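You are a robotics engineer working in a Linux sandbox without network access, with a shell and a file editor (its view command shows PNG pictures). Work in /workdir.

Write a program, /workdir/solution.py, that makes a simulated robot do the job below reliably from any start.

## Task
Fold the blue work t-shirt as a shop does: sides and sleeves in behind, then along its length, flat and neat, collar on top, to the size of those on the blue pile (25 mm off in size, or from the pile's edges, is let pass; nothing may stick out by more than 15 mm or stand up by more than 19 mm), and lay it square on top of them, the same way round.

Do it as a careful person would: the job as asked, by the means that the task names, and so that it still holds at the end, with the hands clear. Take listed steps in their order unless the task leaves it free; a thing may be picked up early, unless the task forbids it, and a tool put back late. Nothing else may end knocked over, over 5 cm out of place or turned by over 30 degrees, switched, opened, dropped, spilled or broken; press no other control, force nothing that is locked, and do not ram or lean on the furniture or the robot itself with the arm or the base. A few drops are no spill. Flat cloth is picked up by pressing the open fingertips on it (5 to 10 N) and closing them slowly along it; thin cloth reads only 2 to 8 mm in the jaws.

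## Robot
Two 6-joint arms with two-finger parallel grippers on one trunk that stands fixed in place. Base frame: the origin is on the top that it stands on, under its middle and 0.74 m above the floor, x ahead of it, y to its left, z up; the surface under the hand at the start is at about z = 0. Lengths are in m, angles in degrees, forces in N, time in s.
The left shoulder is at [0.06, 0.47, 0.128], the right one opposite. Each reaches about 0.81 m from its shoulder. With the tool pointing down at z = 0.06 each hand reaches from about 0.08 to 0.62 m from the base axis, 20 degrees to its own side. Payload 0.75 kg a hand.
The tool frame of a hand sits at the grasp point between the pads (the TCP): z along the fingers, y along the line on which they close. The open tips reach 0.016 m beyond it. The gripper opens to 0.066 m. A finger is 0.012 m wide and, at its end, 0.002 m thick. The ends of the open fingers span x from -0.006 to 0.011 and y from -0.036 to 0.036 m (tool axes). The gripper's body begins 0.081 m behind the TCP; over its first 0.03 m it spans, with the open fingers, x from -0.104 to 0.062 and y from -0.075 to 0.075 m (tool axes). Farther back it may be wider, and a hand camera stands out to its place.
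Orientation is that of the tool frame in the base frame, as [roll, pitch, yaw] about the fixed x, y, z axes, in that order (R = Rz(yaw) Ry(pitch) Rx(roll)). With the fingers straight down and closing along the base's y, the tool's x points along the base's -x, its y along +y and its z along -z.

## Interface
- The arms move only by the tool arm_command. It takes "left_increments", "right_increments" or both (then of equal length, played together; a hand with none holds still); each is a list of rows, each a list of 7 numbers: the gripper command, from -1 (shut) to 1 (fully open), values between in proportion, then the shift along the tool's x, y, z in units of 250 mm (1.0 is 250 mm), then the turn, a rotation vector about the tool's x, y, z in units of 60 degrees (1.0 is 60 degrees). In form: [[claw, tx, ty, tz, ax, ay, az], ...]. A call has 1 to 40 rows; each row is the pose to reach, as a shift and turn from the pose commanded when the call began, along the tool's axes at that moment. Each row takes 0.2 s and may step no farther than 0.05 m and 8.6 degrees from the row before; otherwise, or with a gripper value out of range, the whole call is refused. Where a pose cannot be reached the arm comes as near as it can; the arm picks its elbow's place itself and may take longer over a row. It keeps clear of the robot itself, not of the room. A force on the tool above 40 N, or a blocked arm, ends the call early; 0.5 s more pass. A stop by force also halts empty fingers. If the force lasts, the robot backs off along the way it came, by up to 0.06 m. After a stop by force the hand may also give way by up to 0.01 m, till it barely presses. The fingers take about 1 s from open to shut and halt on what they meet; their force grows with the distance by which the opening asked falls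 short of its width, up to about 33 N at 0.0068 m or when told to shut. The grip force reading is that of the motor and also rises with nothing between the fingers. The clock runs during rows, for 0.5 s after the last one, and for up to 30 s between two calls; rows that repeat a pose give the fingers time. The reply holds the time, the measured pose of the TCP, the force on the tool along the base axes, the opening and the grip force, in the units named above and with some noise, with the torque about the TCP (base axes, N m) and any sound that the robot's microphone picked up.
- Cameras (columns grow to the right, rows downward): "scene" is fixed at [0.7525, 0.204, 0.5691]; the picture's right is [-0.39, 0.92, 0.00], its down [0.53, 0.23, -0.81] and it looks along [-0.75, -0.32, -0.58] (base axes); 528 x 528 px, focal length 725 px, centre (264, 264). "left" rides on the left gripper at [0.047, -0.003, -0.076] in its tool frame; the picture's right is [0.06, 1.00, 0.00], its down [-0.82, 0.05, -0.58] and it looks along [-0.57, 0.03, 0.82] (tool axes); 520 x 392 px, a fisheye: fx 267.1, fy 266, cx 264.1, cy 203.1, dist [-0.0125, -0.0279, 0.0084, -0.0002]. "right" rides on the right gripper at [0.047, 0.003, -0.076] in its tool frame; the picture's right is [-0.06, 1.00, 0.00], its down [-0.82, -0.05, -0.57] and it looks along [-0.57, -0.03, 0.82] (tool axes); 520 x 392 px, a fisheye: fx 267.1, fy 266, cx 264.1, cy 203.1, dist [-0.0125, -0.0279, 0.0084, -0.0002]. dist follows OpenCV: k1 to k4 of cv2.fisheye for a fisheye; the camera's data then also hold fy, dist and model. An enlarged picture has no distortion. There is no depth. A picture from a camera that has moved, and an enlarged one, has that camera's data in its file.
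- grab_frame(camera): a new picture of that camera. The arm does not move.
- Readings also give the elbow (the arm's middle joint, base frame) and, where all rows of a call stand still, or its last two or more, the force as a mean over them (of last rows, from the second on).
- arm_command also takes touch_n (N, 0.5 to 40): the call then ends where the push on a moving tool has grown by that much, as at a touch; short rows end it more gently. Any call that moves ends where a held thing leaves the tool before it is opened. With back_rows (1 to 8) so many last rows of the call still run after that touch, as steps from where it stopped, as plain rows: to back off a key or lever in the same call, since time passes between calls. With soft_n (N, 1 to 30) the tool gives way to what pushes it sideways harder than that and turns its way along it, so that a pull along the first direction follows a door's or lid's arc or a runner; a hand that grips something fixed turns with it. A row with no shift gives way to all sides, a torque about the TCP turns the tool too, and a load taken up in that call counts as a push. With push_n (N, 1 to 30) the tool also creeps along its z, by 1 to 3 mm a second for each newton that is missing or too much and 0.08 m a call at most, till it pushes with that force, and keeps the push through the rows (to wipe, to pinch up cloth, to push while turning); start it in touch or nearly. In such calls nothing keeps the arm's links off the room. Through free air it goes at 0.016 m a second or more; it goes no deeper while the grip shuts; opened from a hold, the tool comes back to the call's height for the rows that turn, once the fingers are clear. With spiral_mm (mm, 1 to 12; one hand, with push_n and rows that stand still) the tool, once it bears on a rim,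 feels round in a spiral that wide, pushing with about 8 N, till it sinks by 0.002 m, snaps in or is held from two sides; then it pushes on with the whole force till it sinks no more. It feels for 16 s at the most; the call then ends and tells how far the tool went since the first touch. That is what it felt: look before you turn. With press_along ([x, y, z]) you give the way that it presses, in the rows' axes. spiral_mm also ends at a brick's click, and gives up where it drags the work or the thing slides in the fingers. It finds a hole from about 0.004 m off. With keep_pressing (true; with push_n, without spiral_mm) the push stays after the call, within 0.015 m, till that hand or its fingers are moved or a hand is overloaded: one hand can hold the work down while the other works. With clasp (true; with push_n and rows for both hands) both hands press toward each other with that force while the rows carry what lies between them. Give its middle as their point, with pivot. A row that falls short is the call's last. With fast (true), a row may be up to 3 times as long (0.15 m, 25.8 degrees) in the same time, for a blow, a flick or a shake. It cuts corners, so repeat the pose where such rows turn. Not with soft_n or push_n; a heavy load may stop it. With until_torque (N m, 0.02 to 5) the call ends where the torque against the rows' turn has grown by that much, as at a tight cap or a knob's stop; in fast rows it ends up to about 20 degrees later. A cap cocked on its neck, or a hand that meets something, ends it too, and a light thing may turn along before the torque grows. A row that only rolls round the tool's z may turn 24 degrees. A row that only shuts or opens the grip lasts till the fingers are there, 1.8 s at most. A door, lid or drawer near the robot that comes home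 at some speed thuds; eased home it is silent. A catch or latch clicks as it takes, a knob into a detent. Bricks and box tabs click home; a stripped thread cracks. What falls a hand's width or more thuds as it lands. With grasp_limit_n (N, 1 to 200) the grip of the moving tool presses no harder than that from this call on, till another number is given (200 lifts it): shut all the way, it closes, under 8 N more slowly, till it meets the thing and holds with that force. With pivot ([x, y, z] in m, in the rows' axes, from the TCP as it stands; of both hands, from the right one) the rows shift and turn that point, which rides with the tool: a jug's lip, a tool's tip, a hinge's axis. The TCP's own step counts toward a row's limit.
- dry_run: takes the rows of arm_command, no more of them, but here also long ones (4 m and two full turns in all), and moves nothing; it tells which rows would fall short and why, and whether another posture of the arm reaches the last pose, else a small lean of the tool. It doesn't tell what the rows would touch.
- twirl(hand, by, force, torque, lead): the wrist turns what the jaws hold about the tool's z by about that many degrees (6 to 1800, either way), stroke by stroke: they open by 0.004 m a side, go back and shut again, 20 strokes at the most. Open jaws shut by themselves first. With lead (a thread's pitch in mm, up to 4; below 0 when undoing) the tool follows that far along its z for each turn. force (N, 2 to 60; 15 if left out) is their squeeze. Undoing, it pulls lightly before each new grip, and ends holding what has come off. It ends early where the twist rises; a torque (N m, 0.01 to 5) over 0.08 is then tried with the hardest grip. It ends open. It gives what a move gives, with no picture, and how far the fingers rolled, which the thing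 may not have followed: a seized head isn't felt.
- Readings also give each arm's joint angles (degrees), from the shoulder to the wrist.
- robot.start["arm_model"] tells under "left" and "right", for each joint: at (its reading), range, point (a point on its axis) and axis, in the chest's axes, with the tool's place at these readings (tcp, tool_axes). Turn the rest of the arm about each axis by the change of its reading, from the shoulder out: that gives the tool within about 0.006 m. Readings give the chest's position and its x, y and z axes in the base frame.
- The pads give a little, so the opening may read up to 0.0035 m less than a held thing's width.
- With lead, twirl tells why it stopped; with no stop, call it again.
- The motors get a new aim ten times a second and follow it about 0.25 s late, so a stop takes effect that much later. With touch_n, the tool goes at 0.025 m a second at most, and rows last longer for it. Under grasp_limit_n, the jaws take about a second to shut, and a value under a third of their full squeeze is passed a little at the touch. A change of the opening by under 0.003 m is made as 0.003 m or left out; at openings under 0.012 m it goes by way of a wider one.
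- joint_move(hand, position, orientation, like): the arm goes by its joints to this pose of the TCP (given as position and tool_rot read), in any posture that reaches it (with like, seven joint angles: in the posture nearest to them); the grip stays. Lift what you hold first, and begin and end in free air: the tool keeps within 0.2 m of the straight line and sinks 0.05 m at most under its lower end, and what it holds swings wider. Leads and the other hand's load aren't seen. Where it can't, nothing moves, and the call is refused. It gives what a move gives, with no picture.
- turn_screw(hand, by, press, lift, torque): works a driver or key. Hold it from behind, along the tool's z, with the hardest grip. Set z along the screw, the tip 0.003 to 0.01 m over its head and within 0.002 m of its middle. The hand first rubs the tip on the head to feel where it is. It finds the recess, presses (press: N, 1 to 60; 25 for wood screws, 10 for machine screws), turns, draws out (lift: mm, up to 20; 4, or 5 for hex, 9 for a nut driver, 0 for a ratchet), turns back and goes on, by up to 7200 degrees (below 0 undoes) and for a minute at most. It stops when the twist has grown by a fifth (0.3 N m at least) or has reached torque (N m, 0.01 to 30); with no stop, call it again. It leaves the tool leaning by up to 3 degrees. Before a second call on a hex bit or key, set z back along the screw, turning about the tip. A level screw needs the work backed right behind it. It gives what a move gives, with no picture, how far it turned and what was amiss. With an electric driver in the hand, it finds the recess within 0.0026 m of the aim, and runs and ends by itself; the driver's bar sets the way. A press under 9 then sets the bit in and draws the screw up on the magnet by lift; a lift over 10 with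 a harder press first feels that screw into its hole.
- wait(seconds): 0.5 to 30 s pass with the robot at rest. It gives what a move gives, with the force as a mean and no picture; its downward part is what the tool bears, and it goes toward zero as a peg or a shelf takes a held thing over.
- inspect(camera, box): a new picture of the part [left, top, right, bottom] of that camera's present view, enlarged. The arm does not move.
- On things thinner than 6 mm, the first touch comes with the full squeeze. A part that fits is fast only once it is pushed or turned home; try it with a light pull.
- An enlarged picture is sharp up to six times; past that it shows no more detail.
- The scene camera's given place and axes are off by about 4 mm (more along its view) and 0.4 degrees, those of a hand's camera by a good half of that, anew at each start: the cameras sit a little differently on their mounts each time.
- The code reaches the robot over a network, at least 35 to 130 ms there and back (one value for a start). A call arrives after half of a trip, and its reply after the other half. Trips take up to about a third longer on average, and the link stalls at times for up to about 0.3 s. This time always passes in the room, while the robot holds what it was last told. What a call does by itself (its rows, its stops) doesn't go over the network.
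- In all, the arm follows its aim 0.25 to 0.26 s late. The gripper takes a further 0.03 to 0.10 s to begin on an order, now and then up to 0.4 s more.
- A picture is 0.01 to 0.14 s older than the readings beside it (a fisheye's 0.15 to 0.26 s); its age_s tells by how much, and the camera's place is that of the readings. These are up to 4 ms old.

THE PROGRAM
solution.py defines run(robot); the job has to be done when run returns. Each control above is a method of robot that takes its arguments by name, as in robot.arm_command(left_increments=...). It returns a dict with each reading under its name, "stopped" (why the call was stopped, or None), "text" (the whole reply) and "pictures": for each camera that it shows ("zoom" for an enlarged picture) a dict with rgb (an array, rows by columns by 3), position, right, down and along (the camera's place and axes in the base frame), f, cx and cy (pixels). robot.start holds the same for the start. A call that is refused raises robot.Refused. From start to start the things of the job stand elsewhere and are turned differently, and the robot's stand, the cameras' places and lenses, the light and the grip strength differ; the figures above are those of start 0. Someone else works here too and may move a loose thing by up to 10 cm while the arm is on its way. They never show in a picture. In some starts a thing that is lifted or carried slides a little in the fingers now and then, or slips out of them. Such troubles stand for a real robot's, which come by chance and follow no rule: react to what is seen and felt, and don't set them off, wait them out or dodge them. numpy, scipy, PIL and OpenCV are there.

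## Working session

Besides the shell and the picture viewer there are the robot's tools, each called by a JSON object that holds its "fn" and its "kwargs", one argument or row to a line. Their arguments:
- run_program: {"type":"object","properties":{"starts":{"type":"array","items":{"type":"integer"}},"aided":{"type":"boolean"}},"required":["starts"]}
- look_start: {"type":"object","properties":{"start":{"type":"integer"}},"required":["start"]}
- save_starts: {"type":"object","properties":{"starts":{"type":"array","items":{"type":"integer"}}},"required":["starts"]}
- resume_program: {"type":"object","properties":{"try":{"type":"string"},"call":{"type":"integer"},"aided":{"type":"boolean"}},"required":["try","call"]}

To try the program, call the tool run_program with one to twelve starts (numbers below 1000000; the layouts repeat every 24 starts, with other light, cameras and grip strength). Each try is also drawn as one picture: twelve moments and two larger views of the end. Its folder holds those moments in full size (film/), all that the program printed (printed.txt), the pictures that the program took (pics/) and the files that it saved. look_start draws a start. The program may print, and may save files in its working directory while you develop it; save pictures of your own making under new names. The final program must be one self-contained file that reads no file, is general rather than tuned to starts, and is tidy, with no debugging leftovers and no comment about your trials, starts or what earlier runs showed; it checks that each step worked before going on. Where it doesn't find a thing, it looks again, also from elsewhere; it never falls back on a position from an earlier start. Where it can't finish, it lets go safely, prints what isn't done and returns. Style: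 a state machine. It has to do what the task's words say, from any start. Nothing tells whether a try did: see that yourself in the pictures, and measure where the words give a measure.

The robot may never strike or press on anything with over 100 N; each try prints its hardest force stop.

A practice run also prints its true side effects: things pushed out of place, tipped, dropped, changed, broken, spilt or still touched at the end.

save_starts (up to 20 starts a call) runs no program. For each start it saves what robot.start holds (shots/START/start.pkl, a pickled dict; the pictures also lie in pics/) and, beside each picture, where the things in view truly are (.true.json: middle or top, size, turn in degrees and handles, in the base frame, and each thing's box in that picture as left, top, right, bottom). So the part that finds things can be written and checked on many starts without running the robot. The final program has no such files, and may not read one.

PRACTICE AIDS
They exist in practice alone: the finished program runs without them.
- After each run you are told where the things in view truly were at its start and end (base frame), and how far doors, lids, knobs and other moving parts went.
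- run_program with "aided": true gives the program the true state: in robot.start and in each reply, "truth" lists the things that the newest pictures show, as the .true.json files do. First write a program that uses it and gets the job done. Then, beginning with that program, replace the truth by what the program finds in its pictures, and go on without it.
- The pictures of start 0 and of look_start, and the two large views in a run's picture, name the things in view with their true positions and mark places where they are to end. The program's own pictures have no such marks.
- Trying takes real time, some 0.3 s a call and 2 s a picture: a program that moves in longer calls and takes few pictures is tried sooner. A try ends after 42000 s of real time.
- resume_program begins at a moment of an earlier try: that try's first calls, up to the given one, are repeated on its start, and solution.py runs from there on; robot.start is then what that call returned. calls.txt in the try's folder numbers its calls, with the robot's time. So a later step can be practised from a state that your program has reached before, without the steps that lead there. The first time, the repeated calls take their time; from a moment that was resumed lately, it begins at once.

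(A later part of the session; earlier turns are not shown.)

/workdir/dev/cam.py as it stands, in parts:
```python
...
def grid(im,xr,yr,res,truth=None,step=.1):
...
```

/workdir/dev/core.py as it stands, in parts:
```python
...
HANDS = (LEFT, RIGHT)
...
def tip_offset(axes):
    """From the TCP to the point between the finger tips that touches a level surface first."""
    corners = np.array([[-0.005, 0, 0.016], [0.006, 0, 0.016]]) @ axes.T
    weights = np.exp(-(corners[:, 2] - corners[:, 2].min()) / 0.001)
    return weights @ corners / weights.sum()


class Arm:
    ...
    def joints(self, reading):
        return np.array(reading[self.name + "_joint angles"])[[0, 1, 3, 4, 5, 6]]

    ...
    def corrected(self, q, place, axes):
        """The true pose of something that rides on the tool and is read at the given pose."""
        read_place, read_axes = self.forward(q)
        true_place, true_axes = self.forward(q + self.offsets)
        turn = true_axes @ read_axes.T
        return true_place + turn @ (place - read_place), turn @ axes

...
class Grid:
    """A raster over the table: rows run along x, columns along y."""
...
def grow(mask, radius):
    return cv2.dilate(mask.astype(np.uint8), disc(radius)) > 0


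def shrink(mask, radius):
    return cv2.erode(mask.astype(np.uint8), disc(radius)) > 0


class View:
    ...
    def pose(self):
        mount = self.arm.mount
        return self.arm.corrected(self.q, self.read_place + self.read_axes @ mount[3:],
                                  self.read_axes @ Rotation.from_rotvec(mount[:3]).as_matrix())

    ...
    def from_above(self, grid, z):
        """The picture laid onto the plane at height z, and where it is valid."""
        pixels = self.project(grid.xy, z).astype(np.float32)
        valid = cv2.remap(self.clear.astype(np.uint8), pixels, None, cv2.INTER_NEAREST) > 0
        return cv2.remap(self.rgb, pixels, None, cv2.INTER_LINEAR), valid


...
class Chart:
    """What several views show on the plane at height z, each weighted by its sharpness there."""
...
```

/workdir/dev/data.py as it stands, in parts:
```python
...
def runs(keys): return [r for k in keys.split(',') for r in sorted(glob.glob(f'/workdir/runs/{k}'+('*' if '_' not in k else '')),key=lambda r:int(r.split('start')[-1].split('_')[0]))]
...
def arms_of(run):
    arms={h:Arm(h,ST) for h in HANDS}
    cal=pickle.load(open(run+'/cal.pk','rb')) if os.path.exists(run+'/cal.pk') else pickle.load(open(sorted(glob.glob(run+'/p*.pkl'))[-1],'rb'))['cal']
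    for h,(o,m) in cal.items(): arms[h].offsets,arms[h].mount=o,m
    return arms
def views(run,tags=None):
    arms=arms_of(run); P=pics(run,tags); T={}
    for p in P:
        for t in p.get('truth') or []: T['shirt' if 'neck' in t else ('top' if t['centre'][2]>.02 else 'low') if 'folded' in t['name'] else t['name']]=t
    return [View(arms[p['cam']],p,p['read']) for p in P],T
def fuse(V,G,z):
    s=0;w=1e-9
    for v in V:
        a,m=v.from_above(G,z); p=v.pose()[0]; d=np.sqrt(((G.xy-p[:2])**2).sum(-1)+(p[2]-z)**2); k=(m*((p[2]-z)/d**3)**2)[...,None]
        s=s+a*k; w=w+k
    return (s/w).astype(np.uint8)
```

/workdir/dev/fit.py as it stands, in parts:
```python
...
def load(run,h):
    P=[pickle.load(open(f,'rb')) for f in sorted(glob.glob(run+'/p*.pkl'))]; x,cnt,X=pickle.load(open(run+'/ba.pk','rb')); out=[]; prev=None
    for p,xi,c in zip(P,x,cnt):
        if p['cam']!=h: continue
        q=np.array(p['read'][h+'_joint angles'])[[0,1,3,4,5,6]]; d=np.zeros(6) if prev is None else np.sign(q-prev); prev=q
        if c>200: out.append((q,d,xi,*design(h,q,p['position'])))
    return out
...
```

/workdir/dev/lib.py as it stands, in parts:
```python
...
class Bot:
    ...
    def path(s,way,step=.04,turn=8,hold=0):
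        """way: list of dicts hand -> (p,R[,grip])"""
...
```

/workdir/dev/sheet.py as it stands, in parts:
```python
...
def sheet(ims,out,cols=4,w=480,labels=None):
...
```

View /workdir/viz/s.png

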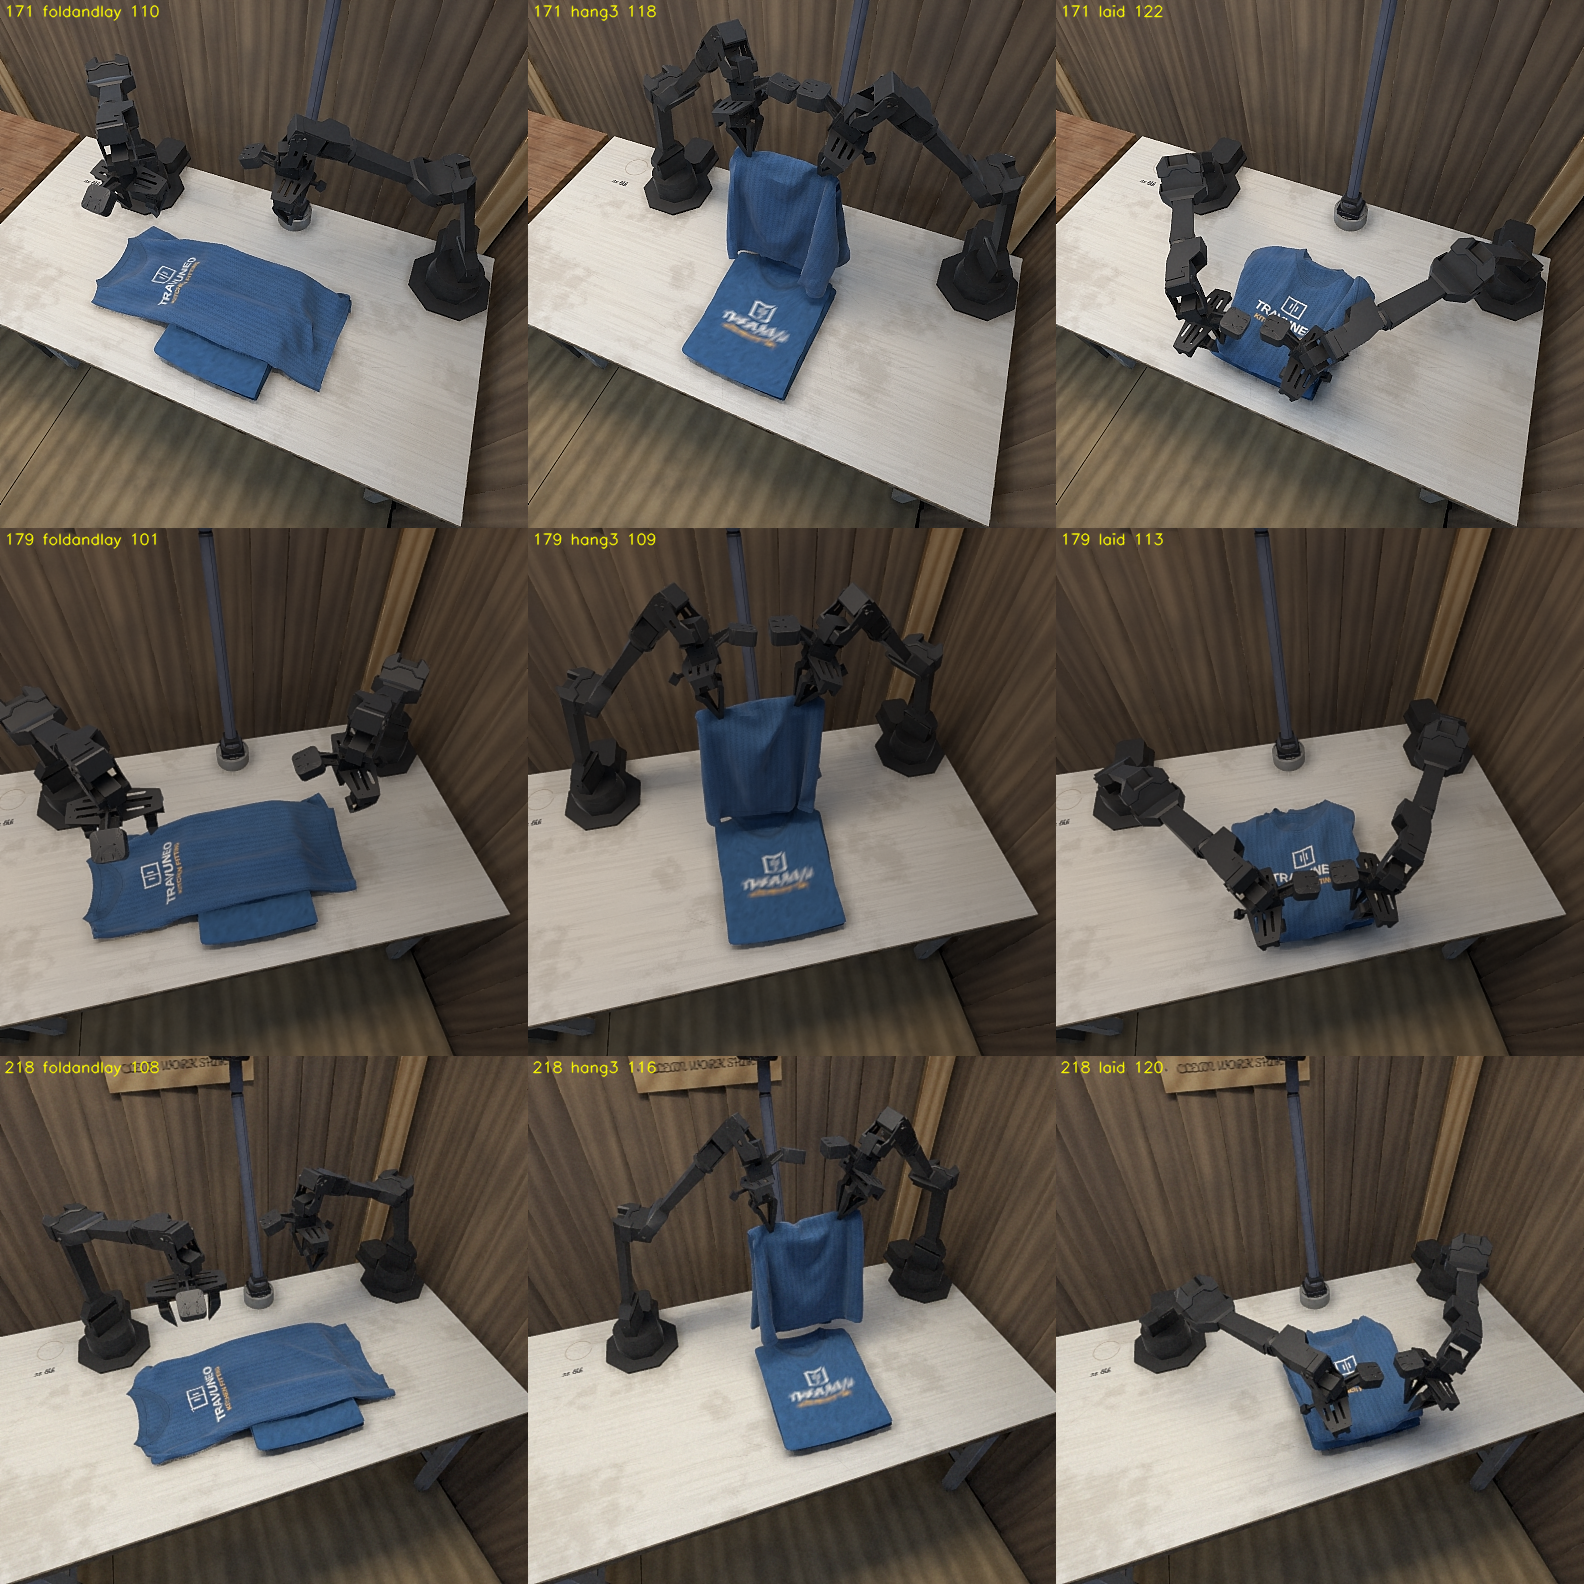

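```bash
cd /workdir && which gcc g++ cc clang tcc rustc; python -c "import numba" ; cat > dev/height.py <<'E'
"""python dev/height.py runs tags cols [z0] : fused ortho + plane-sweep heights"""
import sys; sys.path.insert(0,'/workdir/dev')
from data import *
def heights(V,xr,yr,zs,res=.001,win=17):
    G=Grid(xr,yr,res); S=[]
    for z in zs:
        s=0;w=0;q=0;w2=0
        for v in V:
            a,m=v.from_above(G,z); g=np.log(a.astype(np.float32).sum(-1)+30); g=cv2.GaussianBlur(g,(0,0),1)-cv2.GaussianBlur(g,(0,0),5)
            g=g/np.sqrt(cv2.GaussianBlur(g*g,(0,0),7)+1e-5); p=v.pose()[0]; d=np.sqrt(((G.xy-p[:2])**2).sum(-1)+(p[2]-z)**2)
            k=(shrink(m,8)*((p[2]-z)/d)**4).astype(np.float32); s=s+k*g; w=w+k; q=q+(k*g)**2; w2=w2+k*k
        S.append(cv2.GaussianBlur(s*s-q,(0,0),win/3)/(cv2.GaussianBlur(w*w-w2,(0,0),win/3)+1e-4))
    S=np.array(S); return G,np.array(zs)[S.argmax(0)],S.max(0)
def picture(V,xr,yr,z0,T=None):
    G,Z,C=heights(V,xr,yr,np.arange(z0-.004,z0+.054,.002),win=27); M=shrink(grow(Chart(V,z0+.012,G).share>.5,15),19)
    im=cv2.applyColorMap(np.clip((Z-z0)/.05*255,0,255).astype(np.uint8),cv2.COLORMAP_TURBO)[...,::-1].copy(); im[~M|(C<.08)]//=4
    print('height pct',np.percentile(Z[M&(C>.15)]-z0,[5,25,50,75,95,99]),'conf',np.median(C[M]))
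    return np.hstack([cam.grid(np.clip(fuse(V,G,z0+.018)*1.3,0,255).astype(np.uint8),xr,yr,.001,T),cam.grid(im,xr,yr,.001)])
if __name__=='__main__':
    rows=[];L=[]
    for r in runs(sys.argv[1]):
        for tag in sys.argv[2].split(','):
            V,T=views(r,tag)
            if V: rows.append(picture(V,(.15,.59),(-.23,.19),float(sys.argv[4]) if len(sys.argv)>4 else .039,list(T.values()))); L.append(r.split('/')[-1]+' '+tag)
    sheet(rows,'/workdir/viz/s.png',int(sys.argv[3]),rows[0].shape[1],L)
E
python dev/height.py 025_start179,025_start5,025_start218,025_start58 patted 2
```

```text
height pct [-0.002  0.014  0.022  0.03   0.046  0.052] conf 0.41493326
height pct [0.    0.016 0.02  0.026 0.04  0.048] conf 0.48043424
height pct [0.006 0.016 0.02  0.024 0.032 0.052] conf 0.4000597
height pct [0.002 0.012 0.022 0.03  0.04  0.046] conf 0.37889445which: no gcc in (/usr/local/sbin:/usr/local/bin:/usr/sbin:/usr/bin:/sbin:/bin)
which: no g++ in (/usr/local/sbin:/usr/local/bin:/usr/sbin:/usr/bin:/sbin:/bin)
which: no cc in (/usr/local/sbin:/usr/local/bin:/usr/sbin:/usr/bin:/sbin:/bin)
which: no clang in (/usr/local/sbin:/usr/local/bin:/usr/sbin:/usr/bin:/sbin:/bin)
which: no tcc in (/usr/local/sbin:/usr/local/bin:/usr/sbin:/usr/bin:/sbin:/bin)
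which: no rustc in (/usr/local/sbin:/usr/local/bin:/usr/sbin:/usr/bin:/sbin:/bin)
Traceback (most recent call last):
  File "<string>", line 1, in <module>
    import numba
ModuleNotFoundError: No module named 'numba'
```

View /workdir/viz/s.png

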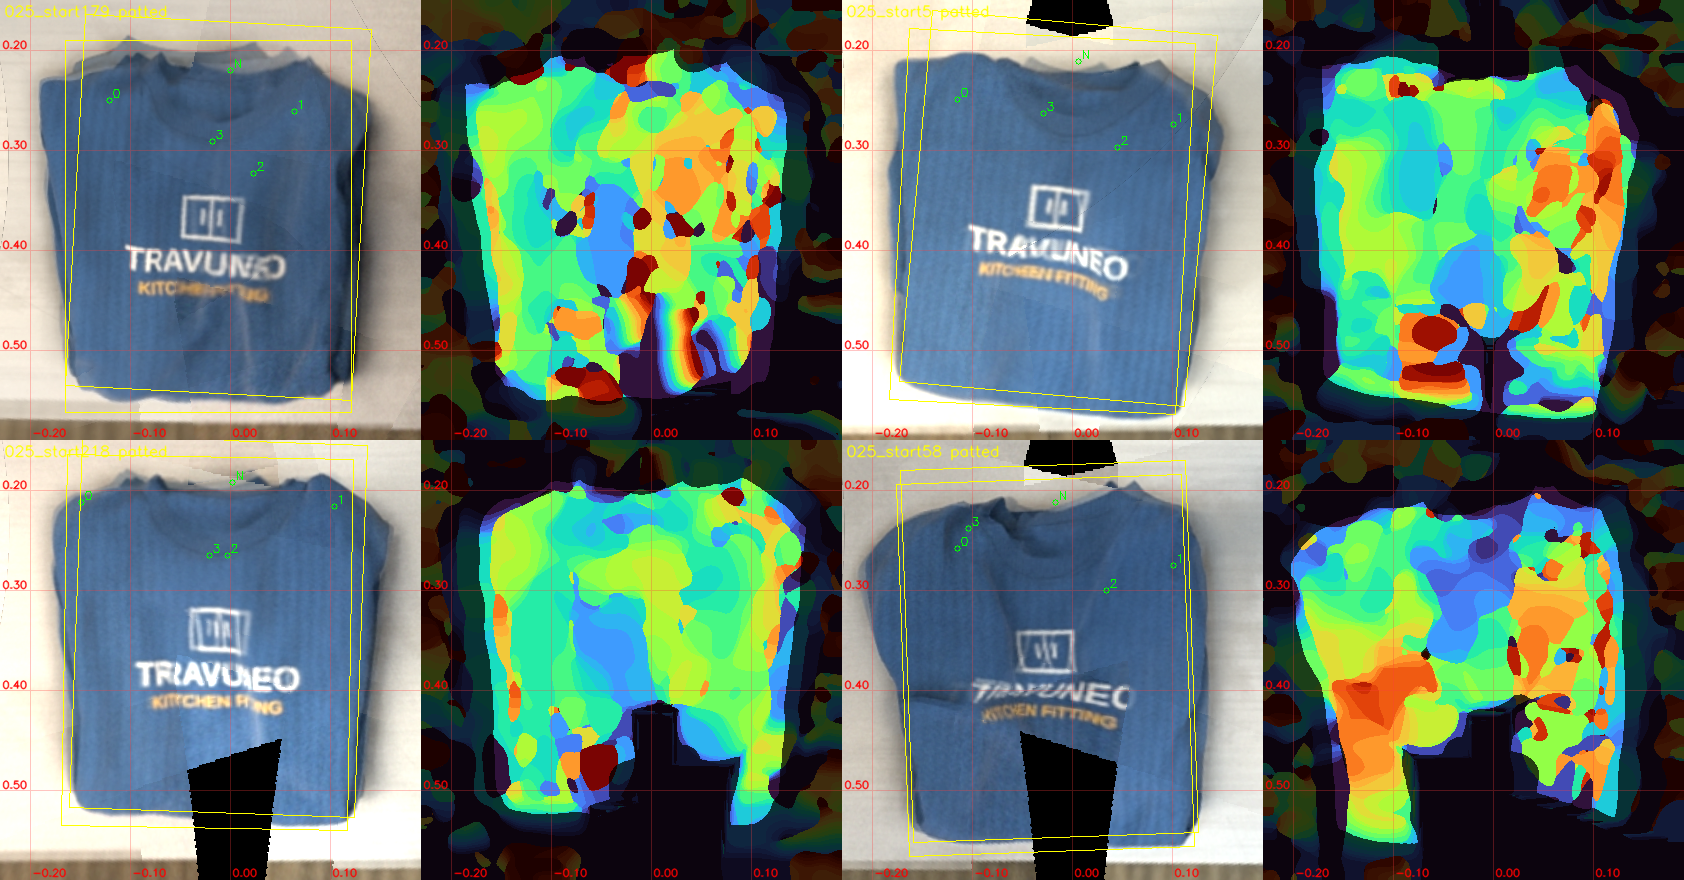

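```bash
cd /workdir && for r in runs/024* runs/025* runs/015*; do echo $r $(stat -c %y $r/s000_survey.pk 2>/dev/null| cut -c12-19) $(stat -c %y $r/log.txt | cut -c12-19) $(grep -o "t=[0-9.]* real=[0-9]*" $r/log.txt | tail -1); done; cat runs/025_start5/printed.txt; tail -5 runs/025_start5/log.txt | cut -c1-300; tail -4 runs/025_start58/log.txt | cut -c1-300; grep -h -B2 -A1 -i "force\b\|blocked" runs/025*/log.txt | cut -c1-300 | head -40; df -h /workdir | tail -1
```

```text
runs/024_start179 13:30:47 15:02:05 t=336.6 real=5478
runs/024_start24 13:30:12 15:07:21 t=321.5 real=5829
runs/024_start25 13:30:46 15:02:37 t=394.4 real=5512
runs/024_start28 13:30:11 14:44:40 t=289.8 real=4469
runs/024_start29 13:30:47 15:37:34 t=471.4 real=7606
runs/024_start31 13:30:12 14:44:43 t=254.1 real=4471
runs/024_start38 13:30:47 15:00:02 t=344.4 real=5355
runs/024_start41 13:30:47 14:51:03 t=282.2 real=4815
runs/024_start43 13:30:13 15:10:07 t=337.1 real=5995
runs/024_start46 13:30:46 14:52:21 t=330.7 real=4895
runs/024_start47 13:30:13 15:01:41 t=325.6 real=5488
runs/024_start74 13:30:12 14:39:04 t=257.8 real=4132
runs/025_start171 21:17:05 22:02:27 t=282.6 real=2722
runs/025_start179 21:17:06 21:55:18 t=208.7 real=2291
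runs/025_start218 21:17:06 22:03:00 t=315.3 real=2754
runs/025_start5 21:17:06 22:05:36 t=281.7 real=2911
runs/025_start58 21:17:06 21:56:46 t=222.2 real=2380
runs/015_start112 11:32:04 t=66.4 real=923
runs/015_start136 11:32:26 t=68.8 real=962
runs/015_start171 11:34:01 t=83.2 real=1058
runs/015_start179 11:30:24 t=80.3 real=841
runs/015_start218 11:33:54 t=86.4 real=1050
runs/015_start43 11:32:52 t=71.4 real=972
runs/015_start58 11:30:11 t=64.8 real=827
runs/015_start64 11:32:44 t=69.1 real=980
Not done: the pile was not found
     text: stops so far: 4, the hardest at 55 N
[189 t=278.7 real=2890] plan L[0.446 0.558 0.317] F[ 1  0 -4] w0.0661 R[ 0.31  -0.43   0.426] F[-1  0 -4] w0.0655 
     text: stops so far: 4, the hardest at 55 N
[190 t=281.7 real=2911] plan L[0.291 0.393 0.305] F[ 6 -2  3] w0.0661 R[ 0.314 -0.426  0.318] F[1 1 2] w0.0655 
     text: stops so far: 4, the hardest at 55 N
   truth end own [[0.252, 0.347, 0.041], [0.254, 0.565, 0.05], [0.284, 0.499, 0.044], [0.231, 0.354, 0.047]] N [0.197, 0.441, 0.042] open 0.32 top 0.083 corners [[0.54, 0.338, 0.054], [0.513, 0.605, 0.048], [0.188, 0.572, 0.048], [0.26, 0.249, 0.014]]
   slabs ([0.364, 0.443, 0.029], 96.0) ([0.351, 0.422, 0.009], 97.0)
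[150 t=222.2 real=2380] end L[0.325 0.416 0.316] F[ 8 -2  5] w0.0660 R[ 0.315 -0.422  0.313] F[-1  1 -4] w0.0655 
     text: stops so far: 1, the hardest at 40 N
[137 t=203.6 real=2039] push L[0.325 0.421 0.318] F[ 7 -2  4] w0.0659 
[138 t=206.9 real=2046] push R[ 0.411 -0.182  0.061] F[1 0 4] w0.0658 
[140 t=210.8 real=2119] push R[0.448 0.001 0.027] F[10 11  0] w0.0659 stopped in row 16 (right hand): the force on the tool passed its limit at 40 N (the readings are from after the stop); the commanded pose is now the measured one
     text: stops so far: 1, the hardest at 40 N | stopped in row 16 (right hand): the force on the tool passed its limit at 40 N (the readings are from after the stop); the commanded pose is now the measured one
[141 t=212.8 real=2149] push R[0.439 0.077 0.167] F[ 0  2 -5] w0.0658 
--
[141 t=214.2 real=2382] push L[0.32  0.419 0.319] F[ 6 -1  5] w0.0661 
[142 t=216.2 real=2383] push R[ 0.416 -0.205  0.058] F[0 1 3] w0.0655 
[144 t=218.8 real=2407] push R[ 0.44  -0.138  0.018] F[4 4 0] w0.0655 stopped in row 10 (right hand): the force on the tool passed its limit at 40 N (the readings are from after the stop); the commanded pose is now the measured one
     text: stops so far: 1, the hardest at 40 N | stopped in row 10 (right hand): the force on the tool passed its limit at 40 N (the readings are from after the stop); the commanded pose is now the measured one
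[145 t=221.2 real=2438] push R[0.447 0.091 0.15 ] F[ 0  0 -5] w0.0655 
--
[152 t=232.6 real=2449] push R[ 0.343 -0.002  0.059] F[2 1 3] w0.0655 
     text: stops so far: 1, the hardest at 40 N
[154 t=235.4 real=2470] push R[0.327 0.091 0.015] F[1 4 0] w0.0655 stopped in row 11 (right hand): the force on the tool passed its limit at 40 N (the readings are from after the stop); the commanded pose is now the measured one
     text: stops so far: 2, the hardest at 40 N | stopped in row 11 (right hand): the force on the tool passed its limit at 40 N (the readings are from after the stop); the commanded pose is now the measured one
[155 t=237.3 real=2489] push R[0.311 0.116 0.156] F[-1  0 -5] w0.0655 
--
[161 t=246.6 real=2603] push L[0.29  0.102 0.054] F[-6  9  1] w0.0661 
     text: stops so far: 2, the hardest at 40 N
[163 t=248.9 real=2632] push L[0.281 0.131 0.03 ] F[-2  5  0] w0.0658 stopped in row 9 (left hand): the force on the tool passed its limit at 44 N (the readings are from after the stop); the commanded pose is now the measured one
     text: stops so far: 3, the hardest at 44 N | stopped in row 9 (left hand): the force on the tool passed its limit at 44 N (the readings are from after the stop); the commanded pose is now the measured one
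[164 t=249.9 real=2646] push L[0.294 0.178 0.039] F[0 5 1] w0.0658 stopped in row 3 (left hand): the force on the tool passed its limit at 55 N (the readings are from after the stop); the commanded pose is now the measured one
     text: stops so far: 4, the hardest at 55 N | stopped in row 3 (left hand): the force on the tool passed its limit at 55 N (the readings are from after the stop); the commanded pose is now the measured one
## plan [0.376 0.589] 6.888
--
[131 t=194.5 real=2114] push L[0.324 0.419 0.317] F[ 8 -1  6] w0.0660 
[132 t=196.5 real=2122] push R[ 0.404 -0.184  0.055] F[2 1 3] w0.0655 
[134 t=199.3 real=2172] push R[ 0.417 -0.088  0.016] F[2 3 0] w0.0658 stopped in row 12 (right hand): the force on the tool passed its limit at 40 N (the readings are from after the stop); the commanded pose is now the measured one
     text: stops so far: 1, the hardest at 40 N | stopped in row 12 (right hand): the force on the tool passed its limit at 40 N (the readings are from after the stop); the commanded pose is now the measured one
[135 t=201.7 real=2206] push R[0.406 0.108 0.149] F[ 0  0 -4] w0.0655 
/dev/vda        252G  3.9G   78G   5% /
```

```bash
cd /workdir && ls runs/025_start58/film runs/025_start58 | head -40; for r in runs/025*; do echo $r; grep "^## pile" $r/log.txt; grep -E "truth (end|push)" $r/log.txt | tail -1 | cut -c1-330; grep slabs $r/log.txt | sed -n '1p;$p'; done
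```

```text
runs/025_start58:
calls.txt
film
film.png
hist.pkl
log.txt
p001_survey_left.pkl
p002_survey_right.pkl
p003_survey_left.pkl
p004_survey_right.pkl
p005_survey_left.pkl
p006_survey_right.pkl
p007_survey_left.pkl
p008_survey_right.pkl
p009_survey_left.pkl
p010_survey_right.pkl
p011_survey_left.pkl
p012_survey_right.pkl
p013_survey_left.pkl
p014_survey_right.pkl
p015_survey_left.pkl
p016_survey_right.pkl
p017_survey_left.pkl
p018_survey_right.pkl
p019_survey_left.pkl
p020_survey_right.pkl
p021_pickup_scene.pkl
p022_hover_left.pkl
p023_hover_right.pkl
p024_rested_scene.pkl
p025_fetchpile_left.pkl
p026_fetchpile_left.pkl
p027_push_scene.pkl
p028_hover_left.pkl
p029_plan_left.pkl
p030_plan_left.pkl
p031_plan_left.pkl
p032_push_scene.pkl
p033_hover_left.pkl
p034_plan_left.pkl
runs/025_start171
## pile {'centre': [0.364, 0.294], 'heading': 12.082, 'length': 0.349, 'width': 0.276} -0.822
   truth end own [[0.225, 0.191, 0.045], [0.258, 0.392, 0.041], [0.206, 0.375, 0.043], [0.206, 0.207, 0.042]] N [0.191, 0.279, 0.042] open 0.31 top 0.08 corners [[0.483, 0.42, 0.051], [0.193, 0.452, 0.005], [0.217, 0.111, 0.038], [0.522, 0.182, 0.043]]
   slabs ([0.358, 0.295, 0.029], 103.0) ([0.346, 0.283, 0.009], 100.0)
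   slabs ([0.347, 0.27, 0.029], 98.0) ([0.326, 0.266, 0.009], 97.0)
runs/025_start179
## pile {'centre': [0.369, 0.309], 'heading': -19.199, 'length': 0.343, 'width': 0.274} -0.818
   truth end own [[0.231, 0.233, 0.051], [0.27, 0.416, 0.062], [0.325, 0.366, 0.044], [0.287, 0.329, 0.045]] N [0.22, 0.358, 0.041] open 0.29 top 0.084 corners [[0.554, 0.419, 0.048], [0.271, 0.484, 0.047], [0.211, 0.17, 0.044], [0.525, 0.164, 0.045]]
   slabs ([0.368, 0.313, 0.029], 71.0) ([0.354, 0.304, 0.009], 69.0)
   slabs ([0.371, 0.313, 0.029], 81.0) ([0.353, 0.318, 0.009], 79.0)
runs/025_start218
## pile {'centre': [0.352, 0.249], 'heading': 13.174, 'length': 0.35, 'width': 0.274} -0.812
   truth push own [[0.171, 0.093, 0.045], [0.166, 0.346, 0.045], [0.219, 0.242, 0.058], [0.22, 0.223, 0.058]] N [0.144, 0.247, 0.043] open 0.3 top 0.073 corners [[0.472, 0.368, 0.044], [0.174, 0.392, 0.01], [0.172, 0.069, 0.039], [0.469, 0.099, 0.054]]
   slabs ([0.347, 0.246, 0.029], 102.0) ([0.334, 0.234, 0.009], 100.0)
   slabs ([0.307, 0.215, 0.029], 93.0) ([0.301, 0.207, 0.009], 99.0)
runs/025_start5
## pile {'centre': [0.378, 0.602], 'heading': 6.142, 'length': 0.358, 'width': 0.289} -0.566
   truth push own [[0.226, 0.157, 0.044], [0.178, 0.371, 0.047], [0.218, 0.325, 0.055], [0.21, 0.246, 0.043]] N [0.146, 0.262, 0.041] open 0.32 top 0.08 corners [[0.503, 0.195, 0.047], [0.442, 0.467, 0.048], [0.132, 0.39, 0.027], [0.198, 0.086, 0.035]]
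   slabs ([0.376, 0.601, 0.029], 97.0) ([0.361, 0.587, 0.009], 94.0)
   slabs ([0.313, 0.279, 0.029], 106.0) ([0.305, 0.263, 0.009], 102.0)
runs/025_start58
## pile {'centre': [0.388, 0.45], 'heading': 1.273, 'length': 0.351, 'width': 0.281} -0.618
   truth end own [[0.252, 0.347, 0.041], [0.254, 0.565, 0.05], [0.284, 0.499, 0.044], [0.231, 0.354, 0.047]] N [0.197, 0.441, 0.042] open 0.32 top 0.083 corners [[0.54, 0.338, 0.054], [0.513, 0.605, 0.048], [0.188, 0.572, 0.048], [0.26, 0.249, 0.014]]
   slabs ([0.379, 0.45, 0.029], 91.0) ([0.362, 0.444, 0.009], 89.0)
   slabs ([0.364, 0.443, 0.029], 96.0) ([0.351, 0.422, 0.009], 97.0)
```

View /workdir/runs/025_start58/film.png

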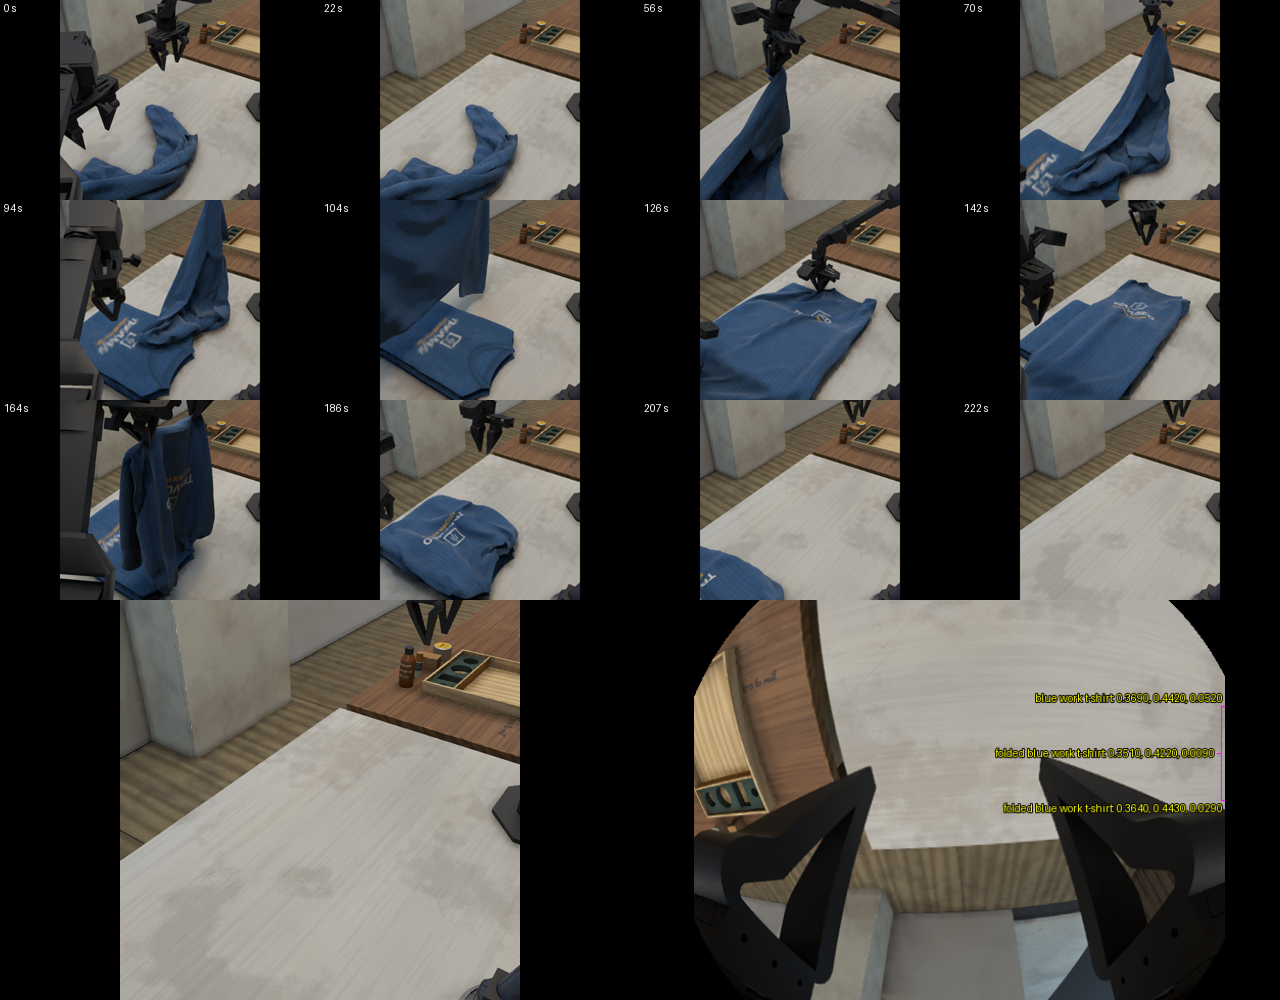

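```bash
cd /workdir && cat > dev/tips.py <<'E'
"""python dev/tips.py runs tags : calibrated finger tip places per call"""
import sys; sys.path.insert(0,'/workdir/dev')
from data import *
def tips(arms,rd,h):
    a=arms[h]; p,R=a.corrected(a.joints(rd),np.array(rd[h+'_position']),Rotation.from_euler('xyz',rd[h+'_tool_rot'],degrees=True).as_matrix())
    return p+tip_offset(R),R
if __name__=='__main__':
  for run in runs(sys.argv[1]):
    arms=arms_of(run); print(run); last=None
    for n,tag,rd in pickle.load(open(run+'/hist.pkl','rb')):
        if tag in sys.argv[2].split(','):
            for h in HANDS:
                t,R=tips(arms,rd,h)
                if t[2]<float(sys.argv[3]): print('  ',n,tag,h[0],t,'dz fingers %.3f'%(R[2,1]*.066),'tilt %.0f'%np.degrees(np.arccos(-R[2,2])),'F',np.round(rd[h+'_wrist_force']),'w',rd[h+'_gripper_width'],'STOP' if rd['stopped'] else '')
E
python dev/tips.py 025 push .06; python dev/tips.py 025 strip .05
```

```text
/workdir/runs/025_start5
   46 push l [0.393 0.781 0.036] dz fingers -0.000 tilt 1 F [1. 1. 3.] w 0.0661 
   48 push l [0.405 0.464 0.009] dz fingers -0.001 tilt 1 F [0. 4. 0.] w 0.0661 
   55 push l [0.391 0.484 0.037] dz fingers -0.000 tilt 0 F [1. 0. 3.] w 0.0661 
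   57 push l [0.384 0.175 0.008] dz fingers -0.000 tilt 1 F [-6. 10.  5.] w 0.0658 
   64 push l [0.447 0.206 0.038] dz fingers -0.000 tilt 22 F [ 0. -1.  2.] w 0.0661 
   66 push l [0.442 0.13  0.005] dz fingers -0.001 tilt 21 F [-8.  6.  1.] w 0.0661 
   142 push r [ 0.423 -0.2    0.043] dz fingers 0.000 tilt 22 F [0. 1. 3.] w 0.0655 
   144 push r [ 0.447 -0.131  0.003] dz fingers 0.001 tilt 28 F [ 4.  4. -0.] w 0.0655 STOP
   152 push r [0.346 0.006 0.044] dz fingers -0.000 tilt 22 F [2. 1. 3.] w 0.0655 
   154 push r [0.329 0.103 0.001] dz fingers 0.000 tilt 41 F [1. 4. 0.] w 0.0655 STOP
   161 push l [0.293 0.106 0.036] dz fingers 0.000 tilt 41 F [-6.  9.  1.] w 0.0661 
   163 push l [0.286 0.129 0.013] dz fingers -0.002 tilt 18 F [-2.  5.  0.] w 0.0658 STOP
   164 push l [0.299 0.175 0.022] dz fingers -0.003 tilt 15 F [-0.  5.  1.] w 0.0658 STOP
/workdir/runs/025_start58
   46 push l [0.398 0.622 0.041] dz fingers -0.000 tilt 0 F [2. 0. 3.] w 0.0658 
   48 push l [0.38  0.313 0.007] dz fingers -0.001 tilt 1 F [-7.  6.  4.] w 0.0658 
   57 push l [0.386 0.334 0.041] dz fingers -0.000 tilt 22 F [ 2. -1.  3.] w 0.0658 
   59 push l [0.371 0.13  0.002] dz fingers -0.001 tilt 21 F [-7.  7.  1.] w 0.0658 
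   132 push r [ 0.408 -0.184  0.041] dz fingers 0.000 tilt 22 F [2. 1. 3.] w 0.0655 
   134 push r [ 0.422 -0.085  0.003] dz fingers 0.001 tilt 30 F [ 2.  3. -0.] w 0.0658 STOP
   141 push l [0.406 0.094 0.036] dz fingers 0.001 tilt 22 F [ 2. -3.  4.] w 0.066 
   143 push l [0.409 0.284 0.013] dz fingers -0.000 tilt 21 F [  6. -12.  12.] w 0.066 
/workdir/runs/025_start171
   53 push l [0.375 0.469 0.04 ] dz fingers -0.000 tilt 0 F [0. 1. 2.] w 0.066 
   55 push l [0.415 0.154 0.005] dz fingers -0.000 tilt 1 F [-7. 11.  4.] w 0.066 
   62 push l [0.427 0.174 0.037] dz fingers -0.000 tilt 22 F [0. 0. 3.] w 0.066 
   64 push l [0.429 0.126 0.003] dz fingers -0.000 tilt 21 F [-8.  7.  1.] w 0.066 
   140 push r [ 0.419 -0.197  0.034] dz fingers 0.000 tilt 21 F [1. 0. 3.] w 0.066 
   142 push r [ 0.43   0.128 -0.001] dz fingers 0.001 tilt 49 F [-11. -13.   2.] w 0.0658 
   150 push r [0.35  0.023 0.032] dz fingers 0.001 tilt 21 F [1. 0. 4.] w 0.066 
   152 push r [0.316 0.106 0.005] dz fingers 0.001 tilt 47 F [-0. -6.  3.] w 0.066 
   159 push l [0.306 0.463 0.04 ] dz fingers 0.000 tilt 0 F [1. 0. 3.] w 0.0658 
   161 push l [0.364 0.428 0.004] dz fingers -0.001 tilt 1 F [-6.  2.  0.] w 0.0658 
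   169 push r [0.266 0.048 0.032] dz fingers 0.000 tilt 21 F [0. 1. 2.] w 0.066 
   171 push r [0.251 0.124 0.003] dz fingers 0.001 tilt 23 F [ -3. -10.   2.] w 0.0658 
   179 push r [0.261 0.095 0.032] dz fingers 0.000 tilt 21 F [-0.  1.  4.] w 0.066 
   181 push r [0.265 0.143 0.006] dz fingers 0.000 tilt 28 F [ 1. -5.  5.] w 0.066 
   186 push l [0.287 0.473 0.04 ] dz fingers 0.000 tilt 0 F [ 1. -1.  4.] w 0.0658 
   188 push l [0.314 0.431 0.006] dz fingers -0.001 tilt 1 F [-8.  4.  3.] w 0.0658 
/workdir/runs/025_start179
   44 push l [0.351 0.496 0.04 ] dz fingers -0.000 tilt 0 F [ 1. -0.  4.] w 0.066 
   46 push l [0.295 0.163 0.005] dz fingers -0.000 tilt 1 F [-2.  8.  5.] w 0.066 
   55 push l [0.47  0.193 0.038] dz fingers -0.001 tilt 22 F [ 2. -0.  4.] w 0.066 
   57 push l [0.468 0.128 0.002] dz fingers -0.001 tilt 21 F [-9.  8.  0.] w 0.066 
   129 push r [ 0.386 -0.186  0.037] dz fingers 0.001 tilt 22 F [1. 0. 4.] w 0.066 
   131 push r [0.356 0.131 0.001] dz fingers 0.000 tilt 37 F [ -7. -14.   4.] w 0.066 
   136 push l [0.391 0.11  0.038] dz fingers 0.000 tilt 23 F [ 1. -2.  4.] w 0.066 
   138 push l [ 0.379  0.155 -0.001] dz fingers 0.001 tilt 23 F [  8. -14.  -0.] w 0.066 
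/workdir/runs/025_start218
   59 push l [0.367 0.425 0.039] dz fingers -0.000 tilt 0 F [ 1. -1.  3.] w 0.0658 
   61 push l [0.411 0.13  0.005] dz fingers -0.001 tilt 1 F [-4.  8.  6.] w 0.0658 
   138 push r [ 0.415 -0.178  0.037] dz fingers 0.000 tilt 21 F [1. 0. 4.] w 0.0658 
   140 push r [0.446 0.013 0.   ] dz fingers 0.001 tilt 40 F [10. 11.  0.] w 0.0659 STOP
   148 push r [ 0.328 -0.012  0.044] dz fingers -0.000 tilt 22 F [1. 2. 2.] w 0.0658 
   150 push r [0.299 0.062 0.003] dz fingers 0.001 tilt 22 F [ -6. -14.   1.] w 0.0658 
   157 push l [0.289 0.435 0.039] dz fingers -0.000 tilt 0 F [-0.  0.  3.] w 0.0659 
   159 push l [0.375 0.374 0.004] dz fingers -0.001 tilt 1 F [-7.  3.  1.] w 0.0659 
   166 push r [0.317 0.05  0.044] dz fingers -0.000 tilt 22 F [0. 2. 3.] w 0.0658 
   168 push r [0.364 0.118 0.001] dz fingers 0.000 tilt 47 F [ -7. -12.   2.] w 0.0658 
   176 push l [0.278 0.418 0.04 ] dz fingers -0.000 tilt 22 F [0. 0. 3.] w 0.0659 
   178 push l [0.308 0.37  0.004] dz fingers -0.001 tilt 22 F [-6.  2.  1.] w 0.0659 
   185 push l [0.389 0.058 0.03 ] dz fingers 0.001 tilt 23 F [-1. -0.  2.] w 0.0659 
   187 push l [0.435 0.133 0.   ] dz fingers 0.001 tilt 24 F [-1.  0. -2.] w 0.0659 
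   195 push l [0.283 0.443 0.038] dz fingers -0.000 tilt 0 F [ 0. -1.  3.] w 0.0659 
   197 push l [0.34  0.382 0.005] dz fingers -0.001 tilt 1 F [-7.  3.  0.] w 0.0659 
   204 push r [0.313 0.039 0.044] dz fingers -0.000 tilt 22 F [1. 2. 4.] w 0.0658 
   206 push r [0.338 0.103 0.002] dz fingers -0.000 tilt 29 F [ -9. -14.   1.] w 0.0658 
/workdir/runs/025_start5
   116 strip l [ 0.259 -0.064  0.044] dz fingers 0.000 tilt 28 F [-2. -3. 16.] w 0.0658 
   116 strip r [ 0.434 -0.062  0.044] dz fingers 0.000 tilt 15 F [ 3.  0. 13.] w 0.0661 
   117 strip l [ 0.262 -0.066  0.044] dz fingers -0.001 tilt 29 F [-1. -6. 13.] w 0.007 
   117 strip r [ 0.435 -0.06   0.044] dz fingers -0.000 tilt 14 F [-11. -10.   5.] w 0.0076 
/workdir/runs/025_start58
   110 strip l [ 0.257 -0.07   0.041] dz fingers 0.001 tilt 28 F [ 1. -4. 11.] w 0.066 
   110 strip r [ 0.426 -0.068  0.044] dz fingers 0.000 tilt 14 F [ 7.  5. 18.] w 0.0658 
   111 strip l [ 0.258 -0.071  0.041] dz fingers 0.000 tilt 28 F [ 0. -2.  7.] w 0.0068 
   111 strip r [ 0.427 -0.066  0.044] dz fingers -0.001 tilt 14 F [ -8. -10.  10.] w 0.0039 
/workdir/runs/025_start171
   115 strip l [ 0.265 -0.07   0.045] dz fingers 0.001 tilt 28 F [ 0. -8.  9.] w 0.0655 
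   115 strip r [ 0.419 -0.069  0.04 ] dz fingers 0.000 tilt 14 F [ 5.  5. 12.] w 0.066 
   116 strip l [ 0.264 -0.071  0.045] dz fingers 0.001 tilt 28 F [  2. -11.   7.] w 0.0035 
   116 strip r [ 0.419 -0.067  0.04 ] dz fingers 0.000 tilt 14 F [0. 1. 8.] w 0.004 
/workdir/runs/025_start179
   106 strip l [ 0.263 -0.081  0.041] dz fingers 0.000 tilt 28 F [-2. -8. 15.] w 0.0658 
   106 strip r [ 0.42  -0.078  0.042] dz fingers 0.001 tilt 15 F [ 8.  6. 11.] w 0.0648 
   107 strip l [ 0.266 -0.081  0.042] dz fingers -0.000 tilt 28 F [-2. 12.  8.] w 0.0067 
   107 strip r [ 0.418 -0.075  0.042] dz fingers 0.000 tilt 14 F [10. 10.  9.] w 0.0067 
/workdir/runs/025_start218
   113 strip l [ 0.257 -0.086  0.042] dz fingers 0.000 tilt 28 F [-1. -2.  8.] w 0.0654 
   113 strip r [ 0.42  -0.082  0.041] dz fingers 0.000 tilt 14 F [ 7.  6. 14.] w 0.0659 
   114 strip l [ 0.259 -0.086  0.042] dz fingers -0.000 tilt 29 F [-0. -9. 12.] w 0.0042 
   114 strip r [ 0.42  -0.081  0.042] dz fingers -0.000 tilt 14 F [-0. -0. 12.] w 0.0082 
```

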